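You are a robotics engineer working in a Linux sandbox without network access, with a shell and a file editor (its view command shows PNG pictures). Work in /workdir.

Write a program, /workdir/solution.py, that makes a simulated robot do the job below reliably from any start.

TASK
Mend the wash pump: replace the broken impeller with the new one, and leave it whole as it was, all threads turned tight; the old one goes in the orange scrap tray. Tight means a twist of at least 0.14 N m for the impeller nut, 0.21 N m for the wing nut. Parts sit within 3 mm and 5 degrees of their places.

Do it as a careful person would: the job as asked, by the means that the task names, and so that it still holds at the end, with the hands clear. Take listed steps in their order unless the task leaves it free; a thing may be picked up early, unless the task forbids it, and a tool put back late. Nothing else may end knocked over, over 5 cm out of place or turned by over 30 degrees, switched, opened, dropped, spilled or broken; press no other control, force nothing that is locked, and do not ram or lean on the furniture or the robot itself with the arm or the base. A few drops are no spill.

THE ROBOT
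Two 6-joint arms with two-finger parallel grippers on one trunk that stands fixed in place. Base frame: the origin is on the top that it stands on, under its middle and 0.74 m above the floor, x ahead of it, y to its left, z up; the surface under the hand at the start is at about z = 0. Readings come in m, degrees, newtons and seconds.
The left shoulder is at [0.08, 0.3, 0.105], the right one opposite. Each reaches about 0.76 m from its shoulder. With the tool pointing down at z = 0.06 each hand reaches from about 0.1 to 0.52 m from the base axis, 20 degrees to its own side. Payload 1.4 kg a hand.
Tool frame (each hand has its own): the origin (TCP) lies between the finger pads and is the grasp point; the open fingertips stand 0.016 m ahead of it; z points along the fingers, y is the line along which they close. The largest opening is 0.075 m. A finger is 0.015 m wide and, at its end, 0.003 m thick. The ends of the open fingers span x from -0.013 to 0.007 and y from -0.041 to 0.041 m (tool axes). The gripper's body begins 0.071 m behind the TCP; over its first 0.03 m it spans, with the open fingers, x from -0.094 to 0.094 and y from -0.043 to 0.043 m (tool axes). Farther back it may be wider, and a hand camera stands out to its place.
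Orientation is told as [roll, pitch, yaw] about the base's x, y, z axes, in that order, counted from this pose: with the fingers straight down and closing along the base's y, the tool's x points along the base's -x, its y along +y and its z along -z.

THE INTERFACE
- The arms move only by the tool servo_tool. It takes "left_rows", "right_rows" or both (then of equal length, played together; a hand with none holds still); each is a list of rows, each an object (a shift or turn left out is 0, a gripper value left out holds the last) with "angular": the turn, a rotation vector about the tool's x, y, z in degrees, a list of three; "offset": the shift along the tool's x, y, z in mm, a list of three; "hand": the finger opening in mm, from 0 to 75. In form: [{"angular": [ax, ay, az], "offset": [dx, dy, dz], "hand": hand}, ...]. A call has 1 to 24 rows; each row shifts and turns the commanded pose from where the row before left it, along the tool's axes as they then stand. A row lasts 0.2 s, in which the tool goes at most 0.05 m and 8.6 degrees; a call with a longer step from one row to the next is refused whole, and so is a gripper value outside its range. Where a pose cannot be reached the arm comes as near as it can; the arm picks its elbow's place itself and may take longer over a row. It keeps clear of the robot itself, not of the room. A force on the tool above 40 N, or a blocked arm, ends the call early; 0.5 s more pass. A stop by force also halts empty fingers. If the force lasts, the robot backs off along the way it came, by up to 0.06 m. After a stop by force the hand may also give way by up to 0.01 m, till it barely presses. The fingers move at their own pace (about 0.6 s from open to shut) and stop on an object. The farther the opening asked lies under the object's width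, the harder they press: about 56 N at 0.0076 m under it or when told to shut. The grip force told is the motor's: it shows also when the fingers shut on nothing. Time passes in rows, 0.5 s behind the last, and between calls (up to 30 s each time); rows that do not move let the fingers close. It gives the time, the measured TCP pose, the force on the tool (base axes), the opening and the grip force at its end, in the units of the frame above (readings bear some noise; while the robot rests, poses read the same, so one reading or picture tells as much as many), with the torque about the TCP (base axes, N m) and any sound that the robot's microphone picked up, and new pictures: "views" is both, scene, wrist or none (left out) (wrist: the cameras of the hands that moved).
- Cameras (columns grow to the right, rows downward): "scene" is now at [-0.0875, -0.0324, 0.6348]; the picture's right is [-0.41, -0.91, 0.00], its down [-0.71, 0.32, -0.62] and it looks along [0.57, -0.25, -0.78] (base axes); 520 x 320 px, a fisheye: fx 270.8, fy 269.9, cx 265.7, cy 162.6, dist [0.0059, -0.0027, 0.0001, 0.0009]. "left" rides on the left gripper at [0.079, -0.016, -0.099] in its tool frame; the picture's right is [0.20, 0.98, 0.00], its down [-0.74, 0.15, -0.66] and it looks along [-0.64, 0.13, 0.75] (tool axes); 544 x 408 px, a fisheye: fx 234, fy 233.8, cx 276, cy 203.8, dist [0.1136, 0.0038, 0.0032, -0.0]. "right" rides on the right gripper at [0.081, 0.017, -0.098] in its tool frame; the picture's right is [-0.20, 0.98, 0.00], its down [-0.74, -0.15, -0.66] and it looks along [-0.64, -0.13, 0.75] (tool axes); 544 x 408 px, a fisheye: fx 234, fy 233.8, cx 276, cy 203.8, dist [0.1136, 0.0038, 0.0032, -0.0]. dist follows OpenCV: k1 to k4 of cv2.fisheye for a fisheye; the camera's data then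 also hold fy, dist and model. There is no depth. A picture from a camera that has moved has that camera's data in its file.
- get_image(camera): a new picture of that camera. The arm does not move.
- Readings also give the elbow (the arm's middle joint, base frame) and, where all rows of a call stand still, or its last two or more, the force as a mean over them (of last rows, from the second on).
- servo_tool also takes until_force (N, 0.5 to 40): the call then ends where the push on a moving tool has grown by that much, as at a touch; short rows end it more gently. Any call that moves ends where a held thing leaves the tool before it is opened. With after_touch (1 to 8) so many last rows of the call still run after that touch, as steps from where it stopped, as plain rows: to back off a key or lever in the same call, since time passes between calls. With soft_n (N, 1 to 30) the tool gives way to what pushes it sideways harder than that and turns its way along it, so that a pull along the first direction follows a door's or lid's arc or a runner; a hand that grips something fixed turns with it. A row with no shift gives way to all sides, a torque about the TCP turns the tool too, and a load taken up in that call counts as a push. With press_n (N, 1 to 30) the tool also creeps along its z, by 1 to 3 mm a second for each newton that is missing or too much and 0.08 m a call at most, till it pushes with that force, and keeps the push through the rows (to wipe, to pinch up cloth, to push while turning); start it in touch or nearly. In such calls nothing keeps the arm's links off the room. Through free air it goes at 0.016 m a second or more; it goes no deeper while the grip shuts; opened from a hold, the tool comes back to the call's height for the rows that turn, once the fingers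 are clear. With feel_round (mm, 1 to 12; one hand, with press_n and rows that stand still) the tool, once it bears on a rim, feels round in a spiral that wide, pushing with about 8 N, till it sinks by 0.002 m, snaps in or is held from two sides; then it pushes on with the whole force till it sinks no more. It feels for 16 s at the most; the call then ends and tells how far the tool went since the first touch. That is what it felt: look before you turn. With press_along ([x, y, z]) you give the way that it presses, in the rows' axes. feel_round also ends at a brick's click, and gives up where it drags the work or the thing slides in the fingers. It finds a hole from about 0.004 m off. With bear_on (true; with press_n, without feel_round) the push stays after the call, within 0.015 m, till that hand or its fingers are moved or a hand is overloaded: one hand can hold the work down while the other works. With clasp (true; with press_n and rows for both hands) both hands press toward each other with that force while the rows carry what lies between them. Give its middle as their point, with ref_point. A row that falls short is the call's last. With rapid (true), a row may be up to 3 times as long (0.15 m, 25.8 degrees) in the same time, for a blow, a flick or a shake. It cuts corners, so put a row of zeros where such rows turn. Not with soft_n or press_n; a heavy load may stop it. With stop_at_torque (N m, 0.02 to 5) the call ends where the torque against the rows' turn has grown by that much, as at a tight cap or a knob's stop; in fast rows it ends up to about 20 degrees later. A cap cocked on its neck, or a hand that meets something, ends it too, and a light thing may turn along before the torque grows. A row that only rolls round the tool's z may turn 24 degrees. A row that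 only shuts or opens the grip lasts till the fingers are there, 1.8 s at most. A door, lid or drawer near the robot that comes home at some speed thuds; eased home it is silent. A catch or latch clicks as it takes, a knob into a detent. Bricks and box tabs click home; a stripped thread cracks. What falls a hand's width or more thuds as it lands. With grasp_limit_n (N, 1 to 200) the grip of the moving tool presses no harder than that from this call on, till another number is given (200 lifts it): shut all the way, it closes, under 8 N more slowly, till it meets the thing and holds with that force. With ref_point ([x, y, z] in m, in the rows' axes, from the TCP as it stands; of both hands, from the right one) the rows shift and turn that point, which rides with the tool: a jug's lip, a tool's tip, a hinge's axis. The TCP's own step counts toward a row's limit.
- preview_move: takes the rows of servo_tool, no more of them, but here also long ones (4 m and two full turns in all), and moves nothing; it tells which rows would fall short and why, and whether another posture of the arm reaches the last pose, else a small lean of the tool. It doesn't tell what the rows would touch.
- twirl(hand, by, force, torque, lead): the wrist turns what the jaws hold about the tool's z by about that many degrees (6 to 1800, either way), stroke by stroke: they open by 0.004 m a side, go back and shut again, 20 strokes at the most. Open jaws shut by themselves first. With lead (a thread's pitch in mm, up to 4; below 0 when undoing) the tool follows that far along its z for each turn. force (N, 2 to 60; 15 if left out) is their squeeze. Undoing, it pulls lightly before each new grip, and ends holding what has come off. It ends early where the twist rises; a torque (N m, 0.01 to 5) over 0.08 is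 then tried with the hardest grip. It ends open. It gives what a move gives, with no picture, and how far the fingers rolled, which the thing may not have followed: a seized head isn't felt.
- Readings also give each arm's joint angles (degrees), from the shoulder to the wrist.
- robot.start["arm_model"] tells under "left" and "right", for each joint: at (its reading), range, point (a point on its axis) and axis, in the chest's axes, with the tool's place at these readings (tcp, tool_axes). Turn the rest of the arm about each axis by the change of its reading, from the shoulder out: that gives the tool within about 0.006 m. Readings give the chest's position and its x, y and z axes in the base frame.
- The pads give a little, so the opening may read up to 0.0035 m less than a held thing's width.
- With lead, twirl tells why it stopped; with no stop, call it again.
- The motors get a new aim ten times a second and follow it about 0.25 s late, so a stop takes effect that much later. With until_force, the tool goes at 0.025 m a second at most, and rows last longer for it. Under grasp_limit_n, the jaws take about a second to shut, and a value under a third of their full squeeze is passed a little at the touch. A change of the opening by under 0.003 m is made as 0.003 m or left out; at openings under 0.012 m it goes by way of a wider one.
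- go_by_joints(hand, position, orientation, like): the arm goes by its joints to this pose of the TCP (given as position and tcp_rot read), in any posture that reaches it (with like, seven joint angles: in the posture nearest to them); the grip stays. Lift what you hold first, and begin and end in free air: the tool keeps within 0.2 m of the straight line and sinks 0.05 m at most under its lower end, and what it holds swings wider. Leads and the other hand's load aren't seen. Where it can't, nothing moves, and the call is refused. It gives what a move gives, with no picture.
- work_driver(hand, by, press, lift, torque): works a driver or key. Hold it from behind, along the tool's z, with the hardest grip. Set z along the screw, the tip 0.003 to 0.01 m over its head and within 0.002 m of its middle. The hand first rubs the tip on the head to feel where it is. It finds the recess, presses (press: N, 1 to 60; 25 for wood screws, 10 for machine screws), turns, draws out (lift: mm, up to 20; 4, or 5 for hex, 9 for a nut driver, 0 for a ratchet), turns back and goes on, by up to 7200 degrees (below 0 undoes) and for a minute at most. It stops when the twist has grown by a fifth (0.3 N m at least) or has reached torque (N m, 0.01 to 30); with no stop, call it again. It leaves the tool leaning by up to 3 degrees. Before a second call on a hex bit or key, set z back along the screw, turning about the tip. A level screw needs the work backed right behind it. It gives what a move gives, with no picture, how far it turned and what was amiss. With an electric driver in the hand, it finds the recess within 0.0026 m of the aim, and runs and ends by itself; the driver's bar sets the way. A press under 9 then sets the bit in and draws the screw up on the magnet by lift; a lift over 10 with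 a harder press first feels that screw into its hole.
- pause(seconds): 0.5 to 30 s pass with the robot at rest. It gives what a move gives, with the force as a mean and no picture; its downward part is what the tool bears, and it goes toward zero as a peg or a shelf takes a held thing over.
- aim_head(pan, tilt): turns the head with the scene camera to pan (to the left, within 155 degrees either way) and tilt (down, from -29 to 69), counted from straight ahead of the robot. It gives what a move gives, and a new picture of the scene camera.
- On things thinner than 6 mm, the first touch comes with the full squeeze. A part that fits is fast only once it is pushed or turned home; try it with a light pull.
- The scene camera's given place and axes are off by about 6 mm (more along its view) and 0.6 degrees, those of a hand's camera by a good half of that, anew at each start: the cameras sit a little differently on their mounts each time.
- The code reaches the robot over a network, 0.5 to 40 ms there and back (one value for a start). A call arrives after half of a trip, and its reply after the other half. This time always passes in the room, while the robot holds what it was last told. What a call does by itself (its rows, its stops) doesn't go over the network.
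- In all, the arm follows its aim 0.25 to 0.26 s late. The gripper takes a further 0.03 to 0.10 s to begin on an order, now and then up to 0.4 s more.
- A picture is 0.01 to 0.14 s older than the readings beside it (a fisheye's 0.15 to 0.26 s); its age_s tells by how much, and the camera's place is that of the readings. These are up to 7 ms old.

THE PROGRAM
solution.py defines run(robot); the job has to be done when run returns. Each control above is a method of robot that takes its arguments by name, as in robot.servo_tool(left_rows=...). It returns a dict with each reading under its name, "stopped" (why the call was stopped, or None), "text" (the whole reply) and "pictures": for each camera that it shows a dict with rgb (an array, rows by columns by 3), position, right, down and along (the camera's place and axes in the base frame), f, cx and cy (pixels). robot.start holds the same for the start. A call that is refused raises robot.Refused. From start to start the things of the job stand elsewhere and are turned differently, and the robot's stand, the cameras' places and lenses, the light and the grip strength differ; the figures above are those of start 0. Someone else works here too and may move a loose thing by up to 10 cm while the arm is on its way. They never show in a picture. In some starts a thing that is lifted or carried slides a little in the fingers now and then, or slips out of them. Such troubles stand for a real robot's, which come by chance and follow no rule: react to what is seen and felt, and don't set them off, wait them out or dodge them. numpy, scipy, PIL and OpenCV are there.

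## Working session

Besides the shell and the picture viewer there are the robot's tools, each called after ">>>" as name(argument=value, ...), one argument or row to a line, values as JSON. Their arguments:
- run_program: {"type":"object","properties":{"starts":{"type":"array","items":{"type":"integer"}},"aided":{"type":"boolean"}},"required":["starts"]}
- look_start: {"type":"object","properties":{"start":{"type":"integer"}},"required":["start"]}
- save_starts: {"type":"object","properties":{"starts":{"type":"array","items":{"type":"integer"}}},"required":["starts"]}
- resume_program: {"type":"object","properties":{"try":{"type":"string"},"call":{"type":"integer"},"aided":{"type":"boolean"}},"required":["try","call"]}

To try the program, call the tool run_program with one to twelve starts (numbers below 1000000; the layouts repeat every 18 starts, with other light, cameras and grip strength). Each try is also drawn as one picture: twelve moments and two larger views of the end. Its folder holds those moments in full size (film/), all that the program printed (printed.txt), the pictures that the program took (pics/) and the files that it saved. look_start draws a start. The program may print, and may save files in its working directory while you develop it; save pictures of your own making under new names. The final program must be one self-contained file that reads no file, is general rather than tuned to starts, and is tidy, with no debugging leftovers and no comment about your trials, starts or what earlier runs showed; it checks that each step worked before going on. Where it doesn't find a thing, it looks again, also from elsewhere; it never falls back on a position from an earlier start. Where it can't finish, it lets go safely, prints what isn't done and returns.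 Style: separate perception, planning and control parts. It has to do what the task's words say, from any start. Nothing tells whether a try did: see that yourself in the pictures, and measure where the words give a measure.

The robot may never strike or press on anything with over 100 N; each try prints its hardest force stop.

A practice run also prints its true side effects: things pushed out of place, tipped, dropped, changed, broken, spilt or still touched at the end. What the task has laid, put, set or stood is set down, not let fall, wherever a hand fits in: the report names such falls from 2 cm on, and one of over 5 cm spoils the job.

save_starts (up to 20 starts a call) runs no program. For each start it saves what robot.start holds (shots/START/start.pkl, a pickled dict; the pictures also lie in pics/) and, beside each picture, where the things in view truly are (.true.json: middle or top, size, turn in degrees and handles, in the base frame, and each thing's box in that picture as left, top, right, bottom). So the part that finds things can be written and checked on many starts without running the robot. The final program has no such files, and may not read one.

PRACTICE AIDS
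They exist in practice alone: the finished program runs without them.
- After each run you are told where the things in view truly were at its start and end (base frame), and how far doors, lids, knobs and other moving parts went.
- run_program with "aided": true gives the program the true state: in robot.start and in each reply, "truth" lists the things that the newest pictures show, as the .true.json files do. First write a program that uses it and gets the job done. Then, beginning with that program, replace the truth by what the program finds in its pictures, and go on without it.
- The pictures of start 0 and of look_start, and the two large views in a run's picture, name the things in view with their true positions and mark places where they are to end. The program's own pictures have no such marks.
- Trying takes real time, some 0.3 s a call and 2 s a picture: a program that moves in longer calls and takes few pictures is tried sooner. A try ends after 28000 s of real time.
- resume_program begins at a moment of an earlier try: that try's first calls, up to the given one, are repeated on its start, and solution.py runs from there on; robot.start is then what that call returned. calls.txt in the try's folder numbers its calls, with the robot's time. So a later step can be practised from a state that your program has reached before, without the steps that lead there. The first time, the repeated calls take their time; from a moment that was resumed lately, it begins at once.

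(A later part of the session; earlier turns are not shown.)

```bash
cd /workdir; cat src/f_world.py src/g_planning.py
```

```text
# ======================================================================================
# Perception: the things of the job, how they are followed and how they are found
# ======================================================================================

NEAR_LIMIT, FAR_LIMIT = 80, 490      # the work is done between these distances ahead of the robot


class Thing(Frame):
    """A thing stands in the base frame, or rides on the pump or in a hand."""

    def __init__(self, belief, kind, seat=None):
        super().__init__(belief)
        self.kind, self.seat = kind, seat
        self.lost = True
        self.landmark = False     # whether its edges count in fitting what it rides on
        self.unwound = 0.0        # of a nut on the pump: the turns from its seat
        self.askew = False        # of a nut on the pump: whether it has to come off again

    @property
    def held(self):
        return isinstance(self.parent, ToolFrame)

    @property
    def mishap(self):
        """The covariance of a slide in the fingers, or of a small push."""
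        if self.held:
            return self.in_fingers((2.5, 0.3, 2.5, 1.5, 6, 3))
        if self.kind is MOTOR:
            return spread((4, 4, 0.3, 0.2, 0.2, 2))
        return spread((5, 5, 2, 2, 2, 6))

    def take(self, tool):
        """The fingers have shut on it, which has set it square and midway between them."""
        T = inverse(tool.place) @ self.place
        T = turned(T, (np.degrees(np.arcsin(T[1, 2])) * -1, 0, 0), carry(T, self.kind.tips * UP))
        self.put(tool, shifted(T, (0, -carry(T, self.kind.tips * UP)[1], 0)), np.zeros(6))
        self.belief.loosen(self.slot, self.in_fingers((0.7, 0.2, 0.7, 0.8, 1.5, 5 if self.kind is WING_NUT else 1)))
        self.landmark = self.askew = False

    def in_fingers(self, sigmas):
        """The covariance of errors along and about the axes of the tool that holds it."""
        return spread(sigmas, inverse(self.T) @ pose((0, 0, 10)))

    def stand(self):
        """The hand has let it go on something level."""
        self.hand_over(None, (0.5, 0.5, 0.5, 0, 0, 2))
        self.displace(inverse(self.T) @ upright(*self.position, yaw_of(self.T)))
        self.belief.remap(self.slot, np.diag([1.0, 1, 1, 0, 0, 1]))
        self.loosen((0, 0, 0, 0.5, 0.5, 0))


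class World:
    SURE = 0.42           # the support from which a fit is believed where the thing was expected
    SURER = 0.5           # the same for a thing that was searched for
    GREEN = 0.06

    def __init__(self):
        self.belief = Belief()
        self.pump, self.tray = Thing(self.belief, MOTOR), Thing(self.belief, TRAY)
        self.housing = Thing(self.belief, HOUSING, pose(PLATE * UP))
        self.ring = Thing(self.belief, GUIDE_RING, pose(PLATE * UP))
        self.cap = Thing(self.belief, CAP, pose(CAP_SEAT * UP))
        self.old = Thing(self.belief, OLD_IMPELLER, pose(IMPELLER_SEAT * UP))
        self.new = Thing(self.belief, NEW_IMPELLER, pose(IMPELLER_SEAT * UP))
        self.nuts = [Thing(self.belief, WING_NUT, pose(stud + WING_SEAT * UP)) for stud in STUDS]
        fitted = [self.housing, self.ring, self.cap, self.old] + self.nuts
        self.things = [self.pump, self.tray, self.new] + fitted
        for part in fitted:
            part.put(self.pump, part.seat, (0.1, 0.1, 0.1, 0.1, 0.1, 0.1))
            part.lost, part.landmark = False, part.kind is not WING_NUT
        self.cells = np.array([(x, y, BOARD) for x in range(NEAR_LIMIT, FAR_LIMIT, 5) for y in range(-640, 641, 5)])
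        self.bare = np.zeros(len(self.cells), bool)

    def others(self, thing=None):
        """The things, apart from one and what rides on it, whose places are known."""
        return [other for other in self.things if other is not thing and not other.lost
                and not (other.parent is self.pump and (thing is self.pump or self.pump.lost))]

    def off_seat(self, part):
        """A part's pose in the frame of its seat."""
        return inverse(self.pump.place @ part.seat) @ part.place

    def sits_right(self, part):
        off = self.off_seat(part)
        return part.parent is self.pump and np.linalg.norm(off[:3, 3]) < 2.5 and tilt_of(off) < 3.5

    def is_scrapped(self):
        """Whether the old impeller lies in the tray."""
        offset = carry(inverse(self.tray.place), self.old.position)
        return self.old.parent is None and np.abs(offset[:2]).max() < 32 and offset[2] < TRAY_FLOOR + 8

    def looks(self, thing):
        shape = Shape().add(thing.kind.shape)
        for rider in self.things:
            if rider.parent is thing and not rider.lost:
                shape.add(rider.kind.shape, rider.T, rider.landmark)
        return shape

    def screen(self, view, thing=None):
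        """All that may hide a thing, in the camera's frame."""
        screen, back = Shape().add(view.screen), inverse(view.camera.place)
        for other in self.others(thing):
            screen.add(other.kind.shape, back @ other.place, False)
        return screen

    def colour_share(self, view, kind, T, screen):
        """How much of a thing's top has its colour; a half if too little of it shows."""
        radius, height = kind.face
        points = carry(T, [radius * direction(angle) + height * UP for angle in range(0, 360, 15)])
        points = points[view.shows(points, screen)]
        if len(points) < 5:
            return 0.5
        warmth, greenness = view.tints(points)
        return np.mean((kind.warmth[0] < warmth) & (warmth < kind.warmth[1]) & (greenness < self.GREEN))

    def see_fingers(self, view, tool, opening):
        """Corrects the place of a hand's camera by the fingers; tells whether they were found."""
        T, covariance = self.belief.expect(tool, view.camera)
        fit = Fitter(view, finger_edges(opening, inverse(T)[:3, 3]), Shape(), T, covariance).best(5)
        if fit.support > self.SURE:
            self.belief.absorb(tool, view.camera, fit)
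        return fit.support > self.SURE

    def see(self, view, thing):
        """Corrects the belief by a picture; tells whether the thing is about where it was expected."""
        shape, screen = self.looks(thing), self.screen(view, thing)
        T, covariance = self.belief.expect(thing, view.camera)
        fit = Fitter(view, shape, screen, T, covariance).best()
        upset = Fitter(view, shape, screen, T, covariance + thing.mishap).best()
        moved = upset.support > max(fit.support + 0.1, self.SURE)
        fit = upset if moved else fit
        if fit.support < self.SURE or self.colour_share(view, thing.kind, fit.T, screen) < 0.5:
            return False
        if moved:
            self.belief.loosen(thing.slot, thing.mishap)
        self.belief.absorb(thing, view.camera, fit)
        return True

    def turn_scores(self, view, thing):
        """How well the picture agrees with each turn of a thing about its axis, in steps of five degrees."""
        T, covariance = self.belief.expect(thing, view.camera)
        return Fitter(view, thing.kind.shape, self.screen(view, thing), T, covariance).turn_scores(T, thing.kind.period)

    def fit_freely(self, view, thing, screen, T):
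        """The best fit near a pose, with the thing turned in any way about its axis."""
        shape, covariance = self.looks(thing), spread((5, 5, 5, 4, 4, 6))
        fitter = Fitter(view, shape, screen, T, covariance)
        fit = fitter.refine(T, (5, 4, 3, 2, 1.5, 1.5))
        if not thing.kind.period:
            return fit
        scores = fitter.turn_scores(fit.T, thing.kind.period)
        peaks = np.where((scores >= np.roll(scores, 1)) & (scores >= np.roll(scores, -1)), scores, 0)
        guesses = [fit.T @ upright(0, 0, 0, 5 * index) for index in np.argsort(-peaks)[:3]]
        fits = [Fitter(view, shape, screen, guess, covariance).refine(guess) for guess in guesses]
        return max([fit] + fits, key=lambda each: each.support)

    def leads(self, view, thing, screen, centre, reach, floor):
        """Poses on a level near a point where the picture has edges like the thing's, the likeliest first."""
        shape, back, tile = self.looks(thing), inverse(view.camera.place), spread((9, 9, 0.5, 0.3, 0.3, 0.3))
        offsets = 45.0 * np.arange(-int(reach / 45), int(reach / 45) + 1)
        spots = [centre[:2] + (x, y) for x in offsets for y in offsets if np.hypot(x, y) <= reach + 20]
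        guesses = [back @ upright(x, y, floor) for x, y in spots if NEAR_LIMIT < x < FAR_LIMIT]
        if thing.kind is TRAY:
            guesses = [T @ upright(0, 0, 0, yaw) for T in guesses if self.colour_share(view, TRAY, T, screen) > 0.5
                       for yaw in range(0, 90, 10)]
        leads = [lead for T in guesses for lead in Fitter(view, shape, screen, T, tile).starts(2)]
        taken = [other.position for other in self.others(thing) if other not in (self.pump, self.tray)]
        for _, T in sorted(leads, key=lambda lead: -lead[0]):
            position = carry(view.camera.place, T[:3, 3])
            if all(np.linalg.norm(position - other) > 8 for other in taken):
                taken.append(position)
                if self.colour_share(view, thing.kind, T, screen) > 0.55:
                    yield T

    def search(self, view, thing, centre, reach, floor=BOARD):
        """Looks for a thing that stands on a level anywhere near a point; tells whether it is there."""
        screen = self.screen(view, thing)
        fits = [self.fit_freely(view, thing, screen, T)
                for T in islice(self.leads(view, thing, screen, centre, reach, floor), 5)]
        fits = [fit for fit in fits if fit.support > self.SURER and fit.count > 0.35 * len(thing.kind.shape.edges)
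                and self.colour_share(view, thing.kind, fit.T, screen) > 0.75
                and (view.camera.place @ fit.T)[0, 3] < FAR_LIMIT]
        if not fits:
            return False
        T = max(fits, key=lambda fit: fit.support).T
        place = view.camera.place @ T
        rocking = {MOTOR: 0.15, TRAY: 1.5}.get(thing.kind, 5)
        thing.put(None, upright(*place[:2, 3], floor, yaw_of(place)), (30, 30, 0.3 + rocking / 2, rocking, rocking, 10))
        thing.lost = False
        fitter = Fitter(view, self.looks(thing), screen, *self.belief.expect(thing, view.camera))
        self.belief.absorb(thing, view.camera, fitter.refine(T))
        return True

    def follow(self, view, thing):
        """Looks where a thing should be, and round there if it has been moved; tells whether it is there."""
        thing.lost = not (self.see(view, thing) or self.search(view, thing, thing.position, 135))
        return not thing.lost

    def search_pump(self, view, part):
        """Looks for a lost part on its seat, then lying on the pump; tells whether it is there."""
        was, height = part.place, np.clip(part.unwound, 0, THREAD)
        part.put(self.pump, raised(part.seat, height), (0.7, 0.7, 1.5, 1, 1, 1))
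        part.landmark = False
        if part.kind is WING_NUT:
            part.displace(upright(0, 0, 0, 5 * np.argmax(self.turn_scores(view, part))))
        elif part.kind is GUIDE_RING:
            part.displace(upright(0, 0, 0, yaw_of(inverse(part.place) @ was)))
        if self.see(view, part) and np.hypot(*self.off_seat(part)[:2, 3]) < 3:
            part.lost = False
            return True
        part.put(None, was, np.ones(6))
        floors = [PLATE] + [WING_SEAT] * (self.housing.parent is self.pump and not self.housing.lost)
        return any(self.search(view, part, self.pump.position, 70, self.pump.position[2] + floor) for floor in floors)

    def map_board(self, view, within=None):
        """Notes which cells of the board the picture shows bare."""
        chosen = np.nonzero(np.ones(len(self.cells)) if within is None else within)[0]
        back, screen = inverse(view.camera.place), self.screen(view)
        for angle in (0, 90, 180, 270):
            chosen = chosen[view.shows(carry(back, self.cells[chosen] + 6 * direction(angle)), screen)]
        if len(chosen):
            warmth, greenness = view.tints(carry(back, self.cells[chosen]))
            self.bare[chosen] = (greenness > self.GREEN) & (warmth > -0.2)

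    def is_bare(self, points, margin):
        """Whether the board is bare under some points and a little way round them."""
        low, high = points.min(0)[:2] - margin, points.max(0)[:2] + margin
        under = ((self.cells[:, :2] >= low) & (self.cells[:, :2] <= high)).all(1)
        return low[0] > NEAR_LIMIT and self.bare[under].mean() > 0.985


# ======================================================================================
# Planning: how parts are held, where they are put, and ways that keep the gripper clear
# ======================================================================================

def down(position, yaw):
    """The tool pointing straight down, with its camera looking towards `yaw`."""
    return pose(position, turn((0, 0, yaw)) @ TOOL_DOWN)


def tool_yaw(T):
    return heading(T[:3, 1]) - 90


def hold_of(kind, yaw, pitch):
    """The tool's pose in the frame of a part that it holds, pitched about the line of closing."""
    T = down((kind.tips + 16) * UP, yaw)
    T = turned(T, -pitch * T[:3, 1], (kind.tips + 6) * UP)
    return raised(T, kind.tips - carry(T, [(7, 0, 16), (-13, 0, 16)])[:, 2].min())


def within_reach(tool, T, slack=3.0, most=55.0):
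    """T with the fingers leaning away from the arm's base as far as the wrist needs it, or None."""
    axis, fingertips, lean = direction(tool.chain.bearing(T[:3, 3]) - 90), carry(T, (0, 0, 10)), 0.0
    while lean <= most:
        candidate = turned(T, lean * axis, fingertips)
        slacks = tool.slacks(candidate)
        lack = slack - slacks[:5].min()
        if lack <= 0:
            return candidate if slacks[5] > 0 else None
        lean += min(0.2 + lack / 2, 4)
    return None


def skin(corners, spacing):
    """Points all over the convex hull of some corners."""
    points = []
    for triangle in corners[ConvexHull(corners).simplices]:
        count = int(np.linalg.norm(triangle - np.roll(triangle, 1, 0), axis=1).max() / spacing) + 1
        shares = np.array([(a, b, count - a - b) for a in range(count + 1) for b in range(count + 1 - a)])
        points.append(shares @ triangle / count)
    points = np.vstack([corners] + points)
    return points[np.unique(np.round(points / (0.7 * spacing)), axis=0, return_index=True)[1]]


@lru_cache(maxsize=None)
def gripper_points(opening, camera_side):
    spacings = (5, 9, 5, 9, 16, 18, 16)
    return np.vstack([skin(*pair) for pair in zip(gripper_pieces(opening, camera_side), spacings)])


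@lru_cache(maxsize=None)
def part_points(kind):
    rims = [carry(solid.frame, [solid.radius * direction(angle) + z * UP
                                for angle in range(0, 360, 20) for z in (solid.low, solid.high)])
            for solid in kind.shape.solids if isinstance(solid, Tube)]
    return np.vstack(rims + [kind.shape.edges[:, :3]])


def clearance(points, T, obstacles):
    return obstacles.distance(carry(T, points)).min()


class Planner:
    PITCHES = (0, 2, 4, 6, 8, 11, 14, 18, 22, 26, 30)
    MARGIN = 14.0
    PUMP_BERTH = 185.0    # from the pump's axis to a parked part, so that the gripper's body clears the pump

    def __init__(self, world, tools):
        self.world, self.tools = world, tools
        beyond = [(x, y, z) for x, z in ((FAR_LIMIT, 0), (FAR_LIMIT + 110, 270), (900, 270), (900, 0)) for y in (-900, 900)]
        self.room = Shape().block(beyond).tube(50, -50, 100).tube(38, 0, 700, frame=pose(axes=turn((0, -10, 0))))
        for tool in tools:
            self.room.tube(62, -50, 150, frame=pose(tool.chain.points[0] * (1, 1, 0)))

    def obstacles(self, without=None):
        shape = Shape().add(self.room)
        for thing in self.world.others(without):
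            if not thing.held:
                shape.add(thing.kind.shape, thing.place, False)
        return shape

    def nearest_tools(self, point):
        return sorted(self.tools, key=lambda tool: flat_distance(tool.chain.points[0], point))

    def route(self, tool, start, goal, points):
        """Joint angles that lead up, across and down with the points clear of everything, or None."""
        first, last, obstacles = tool.angles_for(start, tool.angles), tool.angles_for(goal), self.obstacles()
        ends = [(T[:3, 3], clearance(points, T, obstacles) - 2) for T in (start, goal)]

        def is_clear(a, b):
            for share in np.linspace(0, 1, int(np.abs(b - a).max() / 3) + 3)[1:]:
                T = tool.place_at(a + (b - a) * share)
                needed = min([self.MARGIN] + [room + 0.25 * flat_distance(end, T[:3, 3]) for end, room in ends])
                if clearance(points, T, obstacles) < needed:
                    return False
            return True

        def above(T, height):
            lifts = np.linspace(0, height - T[2, 3], int(np.ceil((height - T[2, 3] - 5) / 54)) + 1)[1:]
            poses = [within_reach(tool, raised(T, lift)) for lift in lifts]
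            return [None if each is None else tool.angles_for(each) for each in poses]

        if flat_distance(start[:3, 3], goal[:3, 3]) < 30 and is_clear(first, last):
            return [last]
        lowest = max(start[2, 3], goal[2, 3], BOARD + 45 + start[2, 3] - carry(start, points)[:, 2].min())
        for height in lowest + np.arange(0, 200, 25):
            waypoints = above(start, height) + above(goal, height)[::-1] + [last]
            if all(angles is not None for angles in waypoints) and all(map(is_clear, [first] + waypoints, waypoints)):
                return waypoints
        return None

    @staticmethod
    def can_reach(tool, part, T):
        """Plans made before a part is in the hand keep more to spare, since the hold comes out a little off."""
        return (tool.slacks(T) > ([0.3] * 5 + [2] if part.held else [1.3] * 5 + [8])).all()

    def awkwardness(self, tool, part, T, lift, obstacles):
        """The cost of taking or leaving a part with the tool at T; infinite where that cannot be done."""
        if not (self.can_reach(tool, part, raised(T, lift)) and self.can_reach(tool, part, T)):
            return np.inf
        points = gripper_points(int(part.kind.gape), tool.camera_side)
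        room = clearance(points[points[:, 2] < 8], T, obstacles)
        twist = abs(wrap(tool_yaw(T) - tool.chain.bearing(T[:3, 3])))
        return twist / 30 + max(0, 16 - room) + 40 * abs(T[2, 1]) if room > (0.5 if part.held else 2) else np.inf

    def handiest(self, tool, part, hold, places, lift):
        """The cost and the best of some places for a part that is held so, or None."""
        obstacles = self.obstacles(part)
        options = [(self.awkwardness(tool, part, place @ hold, lift, obstacles), place) for place in places]
        cost, place = min(options, key=lambda option: option[0])
        return place if cost < np.inf else None

    def turned_ways(self, tool, hold, place):
        """A place turned about its axis so that the tool faces in various ways."""
        ahead = tool.chain.bearing(place[:3, 3]) - tool_yaw(place @ hold)
        return [place @ upright(0, 0, 0, ahead + twist) for twist in range(-90, 91, 30)]

    def on_pump(self, tool, part, hold):
        """The part's place on the pump, if the tool can bring it there."""
        seat, lift = self.world.pump.place @ part.seat, part.kind.entry + 4
        if part.kind.tight:
            ways = self.turned_ways(tool, hold, seat)
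            slack = min(tool.slacks(raised(way @ hold, lift)).min() for way in ways[2:5])
            return ways[-1] if slack > (-0.5 if part.held else 0.5) else None
        keeps_its_turn = part.kind in (HOUSING, GUIDE_RING)
        return self.handiest(tool, part, hold, [seat] if keeps_its_turn else self.turned_ways(tool, hold, seat), lift)

    def spinning_hold(self, tool, nut):
        """The most upright hold with which a tool can turn a nut on the pump, or None."""
        holds = (hold_of(nut.kind, 0, pitch) for pitch in self.PITCHES)
        return next((hold for hold in holds if self.on_pump(tool, nut, hold) is not None), None)

    def in_tray(self, tool, part, hold):
        floor = upright(*self.world.tray.position + TRAY_FLOOR * UP)
        return self.handiest(tool, part, hold, self.turned_ways(tool, hold, floor), 10)

    def on_board(self, tool, part, hold):
        """A free place on the board; a part that is in the hand already can make do with less."""
        places = (self.free_place(tool, part, hold, ease) for ease in ((0, 1) if part.held else (0,)))
        return next((place for place in places if place is not None), None)

    def free_place(self, tool, part, hold, ease):
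        """Large parts stay near the pump, small ones go to the far edge."""
        world, kind = self.world, part.kind
        spots = world.cells[world.bare & (world.cells[:, :2] % 15 == 5).all(1)]
        away = np.hypot(*(spots - world.pump.position)[:, :2].T)
        reach = np.hypot(*(spots - tool.chain.points[0])[:, :2].T)
        order = np.argsort(away + 3 * np.maximum(reach - 350, 0) - (2 * spots[:, 0] if kind.radius < 20 else 0))
        apart = away > self.PUMP_BERTH - 0.3 * kind.radius - 15 * ease
        order = order[(apart & (reach > 175) & (reach < 470 + 50 * ease))[order]]
        obstacles, tried = self.obstacles(part), []
        for spot in spots[order]:
            if obstacles.distance([spot + 5 * UP])[0] < min(kind.radius, 50) + 28:
                continue
            if any(flat_distance(spot, other) < 30 for other in tried):
                continue
            ways = [upright(*spot, yaw_of(part.place))] if kind is HOUSING else self.turned_ways(tool, hold, pose(spot))
            if self.has_room(part, ways[0], obstacles, 18 - 10 * ease):
                place = self.handiest(tool, part, hold, ways, 10)
                tried.append(spot)
                if place is not None or len(tried) == 5 + 10 * ease:
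                    return place
        return None

    def has_room(self, part, place, obstacles, margin):
        rim = [part.kind.radius * direction(angle) for angle in range(0, 360, 15)]
        points = carry(place, part_points(HOUSING) if part.kind is HOUSING else rim)
        return self.world.is_bare(points, margin) and obstacles.distance(points).min() > margin + 6

    def grasp(self, part, destination):
        """A tool and a hold with which a part can be taken and brought to its destination, or None."""
        kind, obstacles = part.kind, self.obstacles(part)
        seated = part.parent is self.world.pump
        for pitch in self.PITCHES:
            for tool in self.nearest_tools(part.position):
                ahead = tool.chain.bearing(part.position) - yaw_of(part.place)
                yaws = (-WING_LAG, 180 - WING_LAG) if kind is WING_NUT else ahead + np.arange(-105, 106, 15)
                holds = [hold_of(kind, yaw, pitch) for yaw in yaws]
                if seated and kind.tight:
                    holds = holds[:1] if self.on_pump(tool, part, holds[0]) is not None else []
                else:
                    lift = kind.entry + 4 if seated else 10
                    costs = [self.awkwardness(tool, part, part.place @ hold, lift, obstacles) for hold in holds]
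                    holds = [holds[index] for index in np.argsort(costs) if costs[index] < np.inf]
                for hold in holds[:len(holds) if kind in (HOUSING, GUIDE_RING) and not seated else 1]:
                    if destination(tool, part, hold) is not None:
                        return tool, hold
        return None
```

```bash
cd /workdir; cat src/h_hand.py src/i_lookout.py src/j_nuts.py
```

```text
# ======================================================================================
# Control: the head, and one arm with its gripper and camera. Poses are true ones, not readings.
# ======================================================================================

class Trouble(Exception):
    """A step did not work out."""


class Head:
    def __init__(self, robot, belief):
        self.robot, self.neck = robot, Frame(belief)
        self.camera = Frame(belief, self.neck, np.eye(4), (5, 5, 9, 0.6, 0.6, 0.6))

    def look(self, pan):
        picture = self.robot.aim_head(pan=pan, tilt=62 - abs(pan) / 7)['pictures']['scene']
        self.neck.put(None, camera_pose(picture), (1, 1, 1, 0.1, 0.1, 0.1))
        return View(picture, self.camera, Shape())


class Hand:
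    """The aim is the reading that the arm should come to; the command is the aim plus a trim against friction."""

    MOST_ROWS = 24
    MOST_TRIM = np.array([6, 6, 6, 1.5, 1.5, 1.5])

    def __init__(self, robot, side, belief):
        start = robot.start
        chest = pose(np.array(start['chest position']) * 1000, squared(np.array(start['chest axes'], float).T))
        self.robot, self.side = robot, side
        self.chain = Chain(start['arm_model'][side], chest)
        self.tool = ToolFrame(belief, self.chain, 1 if side == 'right' else -1)
        self.note(start)
        self.aim = self.command = self.reading
        self.trim = np.zeros(6)
        self.mount = inverse(self.reading) @ camera_pose(start['pictures'][side])
        self.camera = Frame(belief, self.tool, self.mount, (3, 3, 4.5, 0.4, 0.4, 0.4))
        self.load = None
        self.still, self.retired = True, False
        self.adrift = False       # whether a stop has left the command only roughly known
        self.wary = False         # whether the last way ended on something

    def note(self, reply):
        def value(name):
            return np.array(reply[f'{self.side}_{name}'], float)

        axes = Rotation.from_euler('xyz', value('tcp_rot'), degrees=True).as_matrix() @ TOOL_DOWN
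        self.reading = pose(value('position') * 1000, axes)
        self.force = value('mean force' if f'{self.side}_mean force' in reply else 'wrist_force')
        self.torque, self.opening, self.squeeze = value('wrist_torque'), value('opening') * 1000, value('grasp_force')
        self.joint_angles = value('joint angles').tolist()
        self.tool.read(self.reading)

    @property
    def place(self):
        return self.tool.place

    @property
    def aimed(self):
        """The true pose that the arm was last sent to."""
        return self.tool.place_at(self.chain.solve(self.aim, self.tool.angles))

    @property
    def miss(self):
        """The shift and the turn, in the base's axes, that friction has left between the reading and the aim."""
        return np.r_[self.aim[:3, 3] - self.reading[:3, 3], turn_vector(self.aim[:3, :3] @ self.reading[:3, :3].T)]

    @property
    def points(self):
        """Points all over the gripper and its load, in the tool's frame."""
        points = gripper_points(5 * int(np.ceil(self.opening / 5)), self.tool.camera_side)
        return np.vstack([points, carry(self.load.T, part_points(self.load.kind))]) if self.load else points

    def holds(self, kind):
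        return self.squeeze > 5 and abs(self.opening - kind.width) < 2.5

    def play(self, rows, **options):
        """Sends rows; tells whether they all ran."""
        for first in range(0, len(rows), self.MOST_ROWS):
            reply = self.robot.servo_tool(**{f'{self.side}_rows': rows[first:first + self.MOST_ROWS]}, **options)
            self.note(reply)
            stopped = reply['stopped'] or 'out of reach' in reply['text']
            self.still = not stopped and len(rows) > 1 and not rows[-1] and not rows[-2]
            if stopped:
                self.aim = self.command = self.reading
                self.trim, self.adrift = np.zeros(6), True
            if self.load and ('left the tool' in (reply['stopped'] or '') or not self.holds(self.load.kind)):
                part, self.load = self.load, None
                part.put(None, part.place, np.ones(6))
                part.lost = True
                raise Trouble(f'the {part.kind.name} has slipped out of the fingers')
            if stopped:
                return False
        return True

    def rows_along(self, readings, pace, swing):
        rows = []
        for aim in readings:
            start, goal = self.command, pose(aim[:3, 3] + self.trim[:3], turn(self.trim[3:]) @ aim[:3, :3])
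            distance, angle = gap(start, goal)
            count = max(1, int(np.ceil(distance / pace - 1e-6)), int(np.ceil(angle / swing - 1e-6)))
            for number in range(count):
                following = between(start, goal, (number + 1) / count)
                step = step_of(inverse(self.command) @ following)
                rows.append({'offset': step[:3].tolist(), 'angular': step[3:].tolist()})
                self.aim, self.command = aim, following
        return rows

    def rows_through(self, poses, pace=30.0, swing=8.0):
        """Rows that lead through true poses, leaning a little where the wrist is at its limit."""
        poses = [within_reach(self.tool, T, 0.3, 6) for T in poses]
        if any(T is None for T in poses):
            raise Trouble(f'the {self.side} arm cannot reach there')
        return self.rows_along([self.chain.forward(self.tool.angles_for(T))[0] for T in poses], pace, swing)

    def make_up(self, shares):
        """Adds shares of the miss to the trim, which the next rows bring in."""
        self.trim = np.clip(self.trim + self.miss * shares, -self.MOST_TRIM, self.MOST_TRIM)

    def move(self, T, pace=30.0, trim=False, **options):
        """Goes straight to a pose; with trim it also makes up for its sideways miss so far."""
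        if trim:
            self.make_up((0.8, 0.8, 0, 0.8, 0.8, 0.8))
        start = self.aimed
        distance, angle = gap(start, T)
        count = int(np.ceil(max(distance / 30, angle / 7, 0.01)))
        rows = self.rows_through([between(start, T, (n + 1) / count) for n in range(count)], pace, 7.5)
        return self.play(rows + [{}, {}], **options)

    def swing(self, waypoints, opening=None):
        """Goes through joint angles, each leg straight in the joints."""
        readings, start = [], self.chain.solve(self.aim, self.tool.angles)
        self.trim = np.zeros(6)
        if self.adrift:
            self.anchor()
        for goal in waypoints:
            distance, angle = gap(self.chain.forward(start)[0], self.chain.forward(goal)[0])
            count = int(np.ceil(max(distance / 27, angle / 7.3, np.abs(goal - start).max() / 9, 0.01)))
            readings += [self.chain.forward(start + (goal - start) * (n + 1) / count)[0] for n in range(count)]
            start = goal
        rows = self.rows_along(readings, 40.0, 8.5)
        if opening is not None:
            rows[len(rows) // 2]['hand'] = float(opening)
        self.wary = not self.play(rows + [{}, {}], **({'until_force': 15} if self.wary else {}))
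        return not self.wary

    def anchor(self):
        """Tells the robot the aim outright."""
        orientation = Rotation.from_matrix(self.aim[:3, :3] @ TOOL_DOWN).as_euler('xyz', degrees=True)
        self.note(self.robot.go_by_joints(hand=self.side, position=(self.aim[:3, 3] / 1000).tolist(),
                                          orientation=orientation.tolist(), like=self.joint_angles))
        self.command, self.adrift = self.aim, False

    def settle(self, tolerance=0.6, tries=2):
        """Makes up for what friction leaves between the aim and the reading."""
        for _ in range(tries):
            if np.linalg.norm(self.miss[:3]) < tolerance and np.linalg.norm(self.miss[3:]) < tolerance:
                break
            self.make_up(1)
            self.play(self.rows_along([self.aim], 10, 7.5) + [{}, {}])

    def grip(self, opening):
        self.play([{'hand': float(opening)}, {}, {}])

    def look(self):
        if not self.still:
            self.play([{}, {}])
        picture = self.robot.get_image(camera=self.side)['pictures'][self.side]
        self.reading = camera_pose(picture) @ inverse(self.mount)
        self.tool.read(self.reading)
        return View(picture, self.camera, Shape().add(gripper_screen(round(float(self.opening))), inverse(self.camera.T)))


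class Arms:
    """Both arms. One works at a time, while the other waits to the side."""

    WAITING_HEIGHT = 185.0

    def __init__(self, robot, world):
        self.hands = [Hand(robot, side, world.belief) for side in ('left', 'right')]
        self.planner = Planner(world, [hand.tool for hand in self.hands])

    def hand_of(self, tool):
        return next(hand for hand in self.hands if hand.tool is tool)

    def travel(self, hand, T, opening=None):
        """Brings a hand to a pose, leaning as it must, by a clear way."""
        for other in self.hands:
            if other is not hand:
                self.retire(other)
        hand.retired = False
        self.go(hand, T, opening)

    def go(self, hand, T, opening=None):
        goal, points = within_reach(hand.tool, T), hand.points
        if opening is not None:
            points = np.vstack([points, gripper_points(int(opening), hand.tool.camera_side)])
        waypoints = None if goal is None else self.planner.route(hand.tool, hand.aimed, goal, points)
        if waypoints is None:
            raise Trouble(f'there is no clear way for the {hand.side} arm')
        if not hand.swing(waypoints, opening):
            raise Trouble(f'the {hand.side} arm was stopped on its way')

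    def retire(self, hand):
        if not hand.retired:
            outward = -55 * hand.tool.camera_side
            self.go(hand, down(hand.chain.points[0] * (1, 1, 0) + 260 * direction(outward) + self.WAITING_HEIGHT * UP, outward))
            hand.retired = True

    def rise(self, hand, height):
        """Straight up, for as long as nothing holds the hand back; tells whether it got there."""
        goal = within_reach(hand.tool, raised(hand.aimed, height), 1.0)
        return goal is not None and hand.move(goal, 10, until_force=15)


# ======================================================================================
# Control: where the cameras are taken to learn about the arms and to find things
# ======================================================================================

class Lookout:
    PUMP_OUTLOOKS = ((20, 190, 0), (10, 175, -80), (20, 165, 0), (10, 175, 80), (40, 185, 30))

    def __init__(self, robot, world, arms):
        self.world, self.arms, self.head = world, arms, Head(robot, world.belief)
        self.middle = np.array([(NEAR_LIMIT + FAR_LIMIT) / 2, 0, 0])

    def survey(self):
        """Takes the arms out of the head's view, finds the things and maps the bare board."""
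        world = self.world
        for hand in self.arms.hands:
            self.arms.retire(hand)
        for pan in (0, -35, 35):
            view = self.head.look(pan)
            for thing in (world.pump, world.tray, world.new):
                if thing.lost:
                    world.search(view, thing, self.middle, 620)
            world.map_board(view, ~world.bare)
            if not any(thing.lost for thing in world.things):
                break
        if world.pump.lost:
            self.find(world.pump)

    def calibrate(self):
        """Learns how each hand's camera and joints are off, and how the wing nuts are turned."""
        world, scores = self.world, 0
        for hand in self.arms.hands:
            self.learn_camera(hand)
            for short, height, twist in self.PUMP_OUTLOOKS:
                self.hover(hand, world.pump.position, height, twist, short)
                view = self.spot(hand, world.pump)
                scores = scores + np.array([world.turn_scores(view, nut) for nut in world.nuts])
        for nut, row in zip(world.nuts, scores):
            nut.displace(upright(0, 0, 0, 5 * np.argmax(row)))

    def learn_camera(self, hand):
        found = 0
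        for bearing in (0, 25, -25):
            place = hand.chain.points[0] * (1, 1, 0) + 240 * direction(bearing) + 180 * UP
            self.arms.travel(hand, down(place, bearing), 45)
            for opening in (45, 15, 75):
                hand.grip(opening)
                found += self.world.see_fingers(hand.look(), hand.tool, hand.opening)
            if found >= 3:
                break
        if not found:
            raise Trouble(f'the {hand.side} camera does not show the fingers')
        about_fingertips = spread((0.1, 0.1, 0.1, 0.5, 0.5, 0.5), inverse(hand.camera.T))
        self.world.belief.loosen(hand.camera.slot, about_fingertips)

    def hover(self, hand, point, height, twist=0.0, short=0.0):
        """Holds a hand's camera over a point."""
        bearing = hand.chain.bearing(point)
        reach = max(flat_distance(point, hand.chain.points[0]) - short, 170)
        place = hand.chain.points[0] * (1, 1, 0) + reach * direction(bearing) + height * UP
        self.arms.travel(hand, down(place, bearing + twist), None if hand.load else 75)

    def spot(self, hand, thing):
        """Makes sure of a thing's place with a new picture, and gives that."""
        view = hand.look()
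        if not self.world.follow(view, thing):
            raise Trouble(f'the {thing.kind.name} is not where it was')
        return view

    def is_near_pump(self, thing, point):
        pump = self.world.pump
        return thing is not pump and not pump.lost and flat_distance(point, pump.position) < 150

    def views(self, thing, point, twists):
        """Pictures of a point from a hand's camera, turned in various ways."""
        hands = [self.arms.hand_of(tool) for tool in self.arms.planner.nearest_tools(point)]
        height = 190 if self.is_near_pump(thing, point) or thing.kind.radius > 50 else 130
        for twist in twists:
            for hand in hands:
                try:
                    self.hover(hand, point, height, twist, 10)
                except Trouble:
                    continue
                yield hand.look()
                break

    def look_round(self, thing, point, twists=(0, -70, 70)):
        """Looks for a lost thing near a point, and once more from another side; tells whether it is there."""
        world, point = self.world, np.array(point)
        for view in self.views(thing, point, twists):
            on_pump = self.is_near_pump(thing, point) and world.follow(view, world.pump) and thing.seat is not None
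            if on_pump and world.search_pump(view, thing) or world.search(view, thing, point, 180):
                if any(world.see(other, thing) for other in self.views(thing, thing.position, (35, -35))):
                    return True
                thing.put(None, thing.place, np.ones(6))
                thing.lost = True
        return False

    def find(self, thing):
        """Looks for a lost thing where it was last, then with the head, then all over the table."""
        if np.any(thing.position) and self.look_round(thing, thing.position):
            return
        if thing.kind.radius > 20:
            for pan in (0, -35, 35):
                for hand in self.arms.hands:
                    self.arms.retire(hand)
                if self.world.search(self.head.look(pan), thing, self.middle, 620):
                    thing.lost = True
                    if self.look_round(thing, thing.position):
                        return
        points = [(x, y, 0) for x in (190, 350) for y in range(-450, 451, 180)]
        for point in sorted(points, key=lambda point: flat_distance(point, thing.position)):
            if self.look_round(thing, point, (0,)):
                return
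        raise Trouble(f'the {thing.kind.name} cannot be found')


# ======================================================================================
# Control: turning a nut on the pump
# ======================================================================================

class Spanner:
    """Works a nut half a turn at a time. A twist is the tool's yaw from straight away from its arm."""

    LIGHT = 3.0           # how far under the nut's width the fingers are sent for spinning it
    SNUG = 0.09           # the torque that tells that the nut has come down on its seat
    EXTRA = 0.12          # asked beyond the nut's torque, since the reading includes the wrist's friction

    def __init__(self, world, hand, nut, hold, way):
        self.world, self.hand, self.nut, self.way = world, hand, nut, way
        self.ahead = hand.chain.bearing(nut.position)
        self.usual_hold = self.hold = hold

    @property
    def twist(self):
        return wrap(tool_yaw(self.hand.aimed) - self.ahead)

    def early(self, twist):
        """Of the twists that are half a turn apart, the one that leaves room for a stroke."""
        return wrap(twist + 16 * self.way, 180) - 16 * self.way

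    @property
    def first_twist(self):
        """Where the fingers take hold: for a wing nut, so that they bear on its wings."""
        if self.nut.kind.period:
            return self.early(yaw_of(self.nut.place) + self.way * WING_LAG - self.ahead)
        return -90.0 * self.way

    def pose_at(self, twist, lift=0.0):
        place = self.nut.place
        return raised(place @ upright(0, 0, 0, self.ahead + twist - tool_yaw(place @ self.hold)) @ self.hold, lift)

    def rows_to(self, twist, step, lift=0.0, lead=0.0):
        start = self.twist
        shares = np.linspace(0, 1, max(1, int(np.ceil(abs(twist - start) / step - 0.05))) + 1)[1:]
        poses = [self.pose_at(start + share * (twist - start), lift + share * lead) for share in shares]
        self.hand.trim *= (0, 0, 1, 0, 0, 0)
        return self.hand.rows_through(poses, 40.0, 25.5)

    def turn_to(self, twist, step, hard=False, press=0.0, **options):
        """Shuts on the nut and turns it, following its thread; tells whether it went all the way."""
        hand, nut, start = self.hand, self.nut, self.twist
        height = np.clip(nut.unwound, 0, THREAD)
        lead = np.clip(nut.unwound + (twist - start) / 360, 0, THREAD) - height
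        shut = [] if hand.squeeze > (35 if hard else 5) else [{'hand': 0.0 if hard else nut.kind.width - self.LIGHT}]
        done = hand.play(shut + self.rows_to(twist, step, -press, lead) + [{}], rapid=True, **options)
        nut.unwound += (self.twist - start) / 360
        nut.displace(upright(0, 0, np.clip(nut.unwound, 0, THREAD) - height, self.twist - start))
        return done

    def go_back(self, twist, look=False):
        """Opens and turns the hand alone, for a new stroke."""
        hand, self.hold = self.hand, self.usual_hold
        look = look or np.hypot(*hand.miss[:2]) > 4
        rows = [{'hand': float(self.nut.kind.gape)}] + self.rows_to(twist, 22.5) + [{}] * (1 + look)
        if not hand.play(rows, rapid=True) or np.hypot(*hand.miss[:2]) > 9:
            raise Trouble(f'the fingers have caught on the {self.nut.kind.name}')
        hand.make_up((0, 0, 0.4, 0, 0, 0))
        self.world.pump.loosen((0.15, 0.15, 0, 0, 0, 0.1))
        if look:
            if not self.world.see(hand.look(), self.world.pump):
                raise Trouble('the pump has shifted')
            hand.move(self.pose_at(twist), trim=True)

    def take_hold(self):
        """Shuts on the nut; where its wings are in the way, tries again a little further round."""
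        hand, nut = self.hand, self.nut
        for _ in range(6):
            hand.grip(nut.kind.width - self.LIGHT)
            if hand.holds(nut.kind):
                if nut.kind.period:
                    astray = tool_yaw(hand.aimed) - self.way * WING_LAG - yaw_of(nut.place)
                    nut.displace(upright(0, 0, 0, wrap(astray, 180)))
                return
            if hand.opening < nut.kind.width:
                break
            self.go_back(self.early(self.twist - 30 * self.way))
        hand.grip(nut.kind.gape)
        nut.lost = True
        raise Trouble(f'the fingers do not get hold of the {nut.kind.name}')

    def take_hold_anew(self):
        self.go_back(self.early(self.twist - 30 * self.way))
        self.take_hold()

    def undo(self):
        """Turns the nut off its thread and lifts it off the pin."""
        hand, nut = self.hand, self.nut
        self.take_hold()
        for stroke in range(24):
            seized = nut.unwound < 0.2 or nut.askew
            self.turn_to(90, 11.25 if seized and stroke == 0 else 22.5, hard=seized)
            if not hand.holds(nut.kind):
                self.take_hold_anew()
                continue
            if nut.unwound > THREAD + 0.25:
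                hand.grip(nut.kind.width - 4.5)
                low = hand.place[2, 3]
                if hand.move(self.pose_at(90, nut.kind.entry - THREAD + 4), 1.5, until_force=9):
                    nut.displace(upright(0, 0, hand.place[2, 3] - low))
                    return
                hand.move(self.pose_at(90))
            self.go_back(-90, look=stroke % 4 == 0)
        raise Trouble(f'the {nut.kind.name} does not come off')

    def do_up(self):
        """Turns the nut, which the hand holds on its thread or on the start of it, down to its seat and tight."""
        hand, nut = self.hand, self.nut
        for stroke in range(40):
            starting, ending = nut.unwound > THREAD - 1.4, nut.unwound < 0.7
            step = 11.25 if starting or ending else 22.5
            stopped = not self.turn_to(-90, step, press=1.0 * starting, stop_at_torque=self.SNUG)
            if not hand.holds(nut.kind):
                self.take_hold_anew()
            elif stopped and self.tighten():
                return
            elif nut.unwound < -2.2:
                break
            elif self.twist < -72:
                self.go_back(self.twist + 180, look=stroke % 4 == 1)
        nut.unwound, nut.askew = THREAD - 2, True
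        raise Trouble(f'the {nut.kind.name} has not found its thread')

    def felt_torque(self, count):
        """The torque against doing the nut up, as a mean of some readings."""
        readings = [self.hand.torque[2]]
        for _ in range(count - 1):
            self.hand.play([{}])
            readings.append(self.hand.torque[2])
        return np.mean(readings)

    def tighten(self):
        """Turns the nut by small steps with the hardest grip till it is tight; tells False if it still runs free."""
        nut, target = self.nut, self.nut.kind.tight + self.EXTRA
        torque, free, strained = 0.0, 0.0, 0.0
        while torque < target and free < 30 and strained < 75:
            if self.twist < -100:
                self.go_back(self.twist + 180, look=True)
            step = np.clip(100 * (target - torque) + 1.5, 2.5, 10)
            self.turn_to(self.twist - step, 5, hard=True)
            torque = self.felt_torque(2 if self.hand.torque[2] < target - 0.08 else 4)
            free, strained = (free + step, strained) if torque < 1.3 * self.SNUG else (0, strained + step)
            if nut.unwound > 2.5 and torque > 2 * self.SNUG:
                nut.askew = True
                raise Trouble(f'the {nut.kind.name} has gone on askew')
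        if free >= 30:
            return False
        nut.displace(upright(0, 0, -np.clip(nut.unwound, 0, THREAD)))
        nut.unwound = 0.0
        if torque < target - self.EXTRA / 2:
            raise Trouble(f'the {nut.kind.name} does not get tight')
        return True
```

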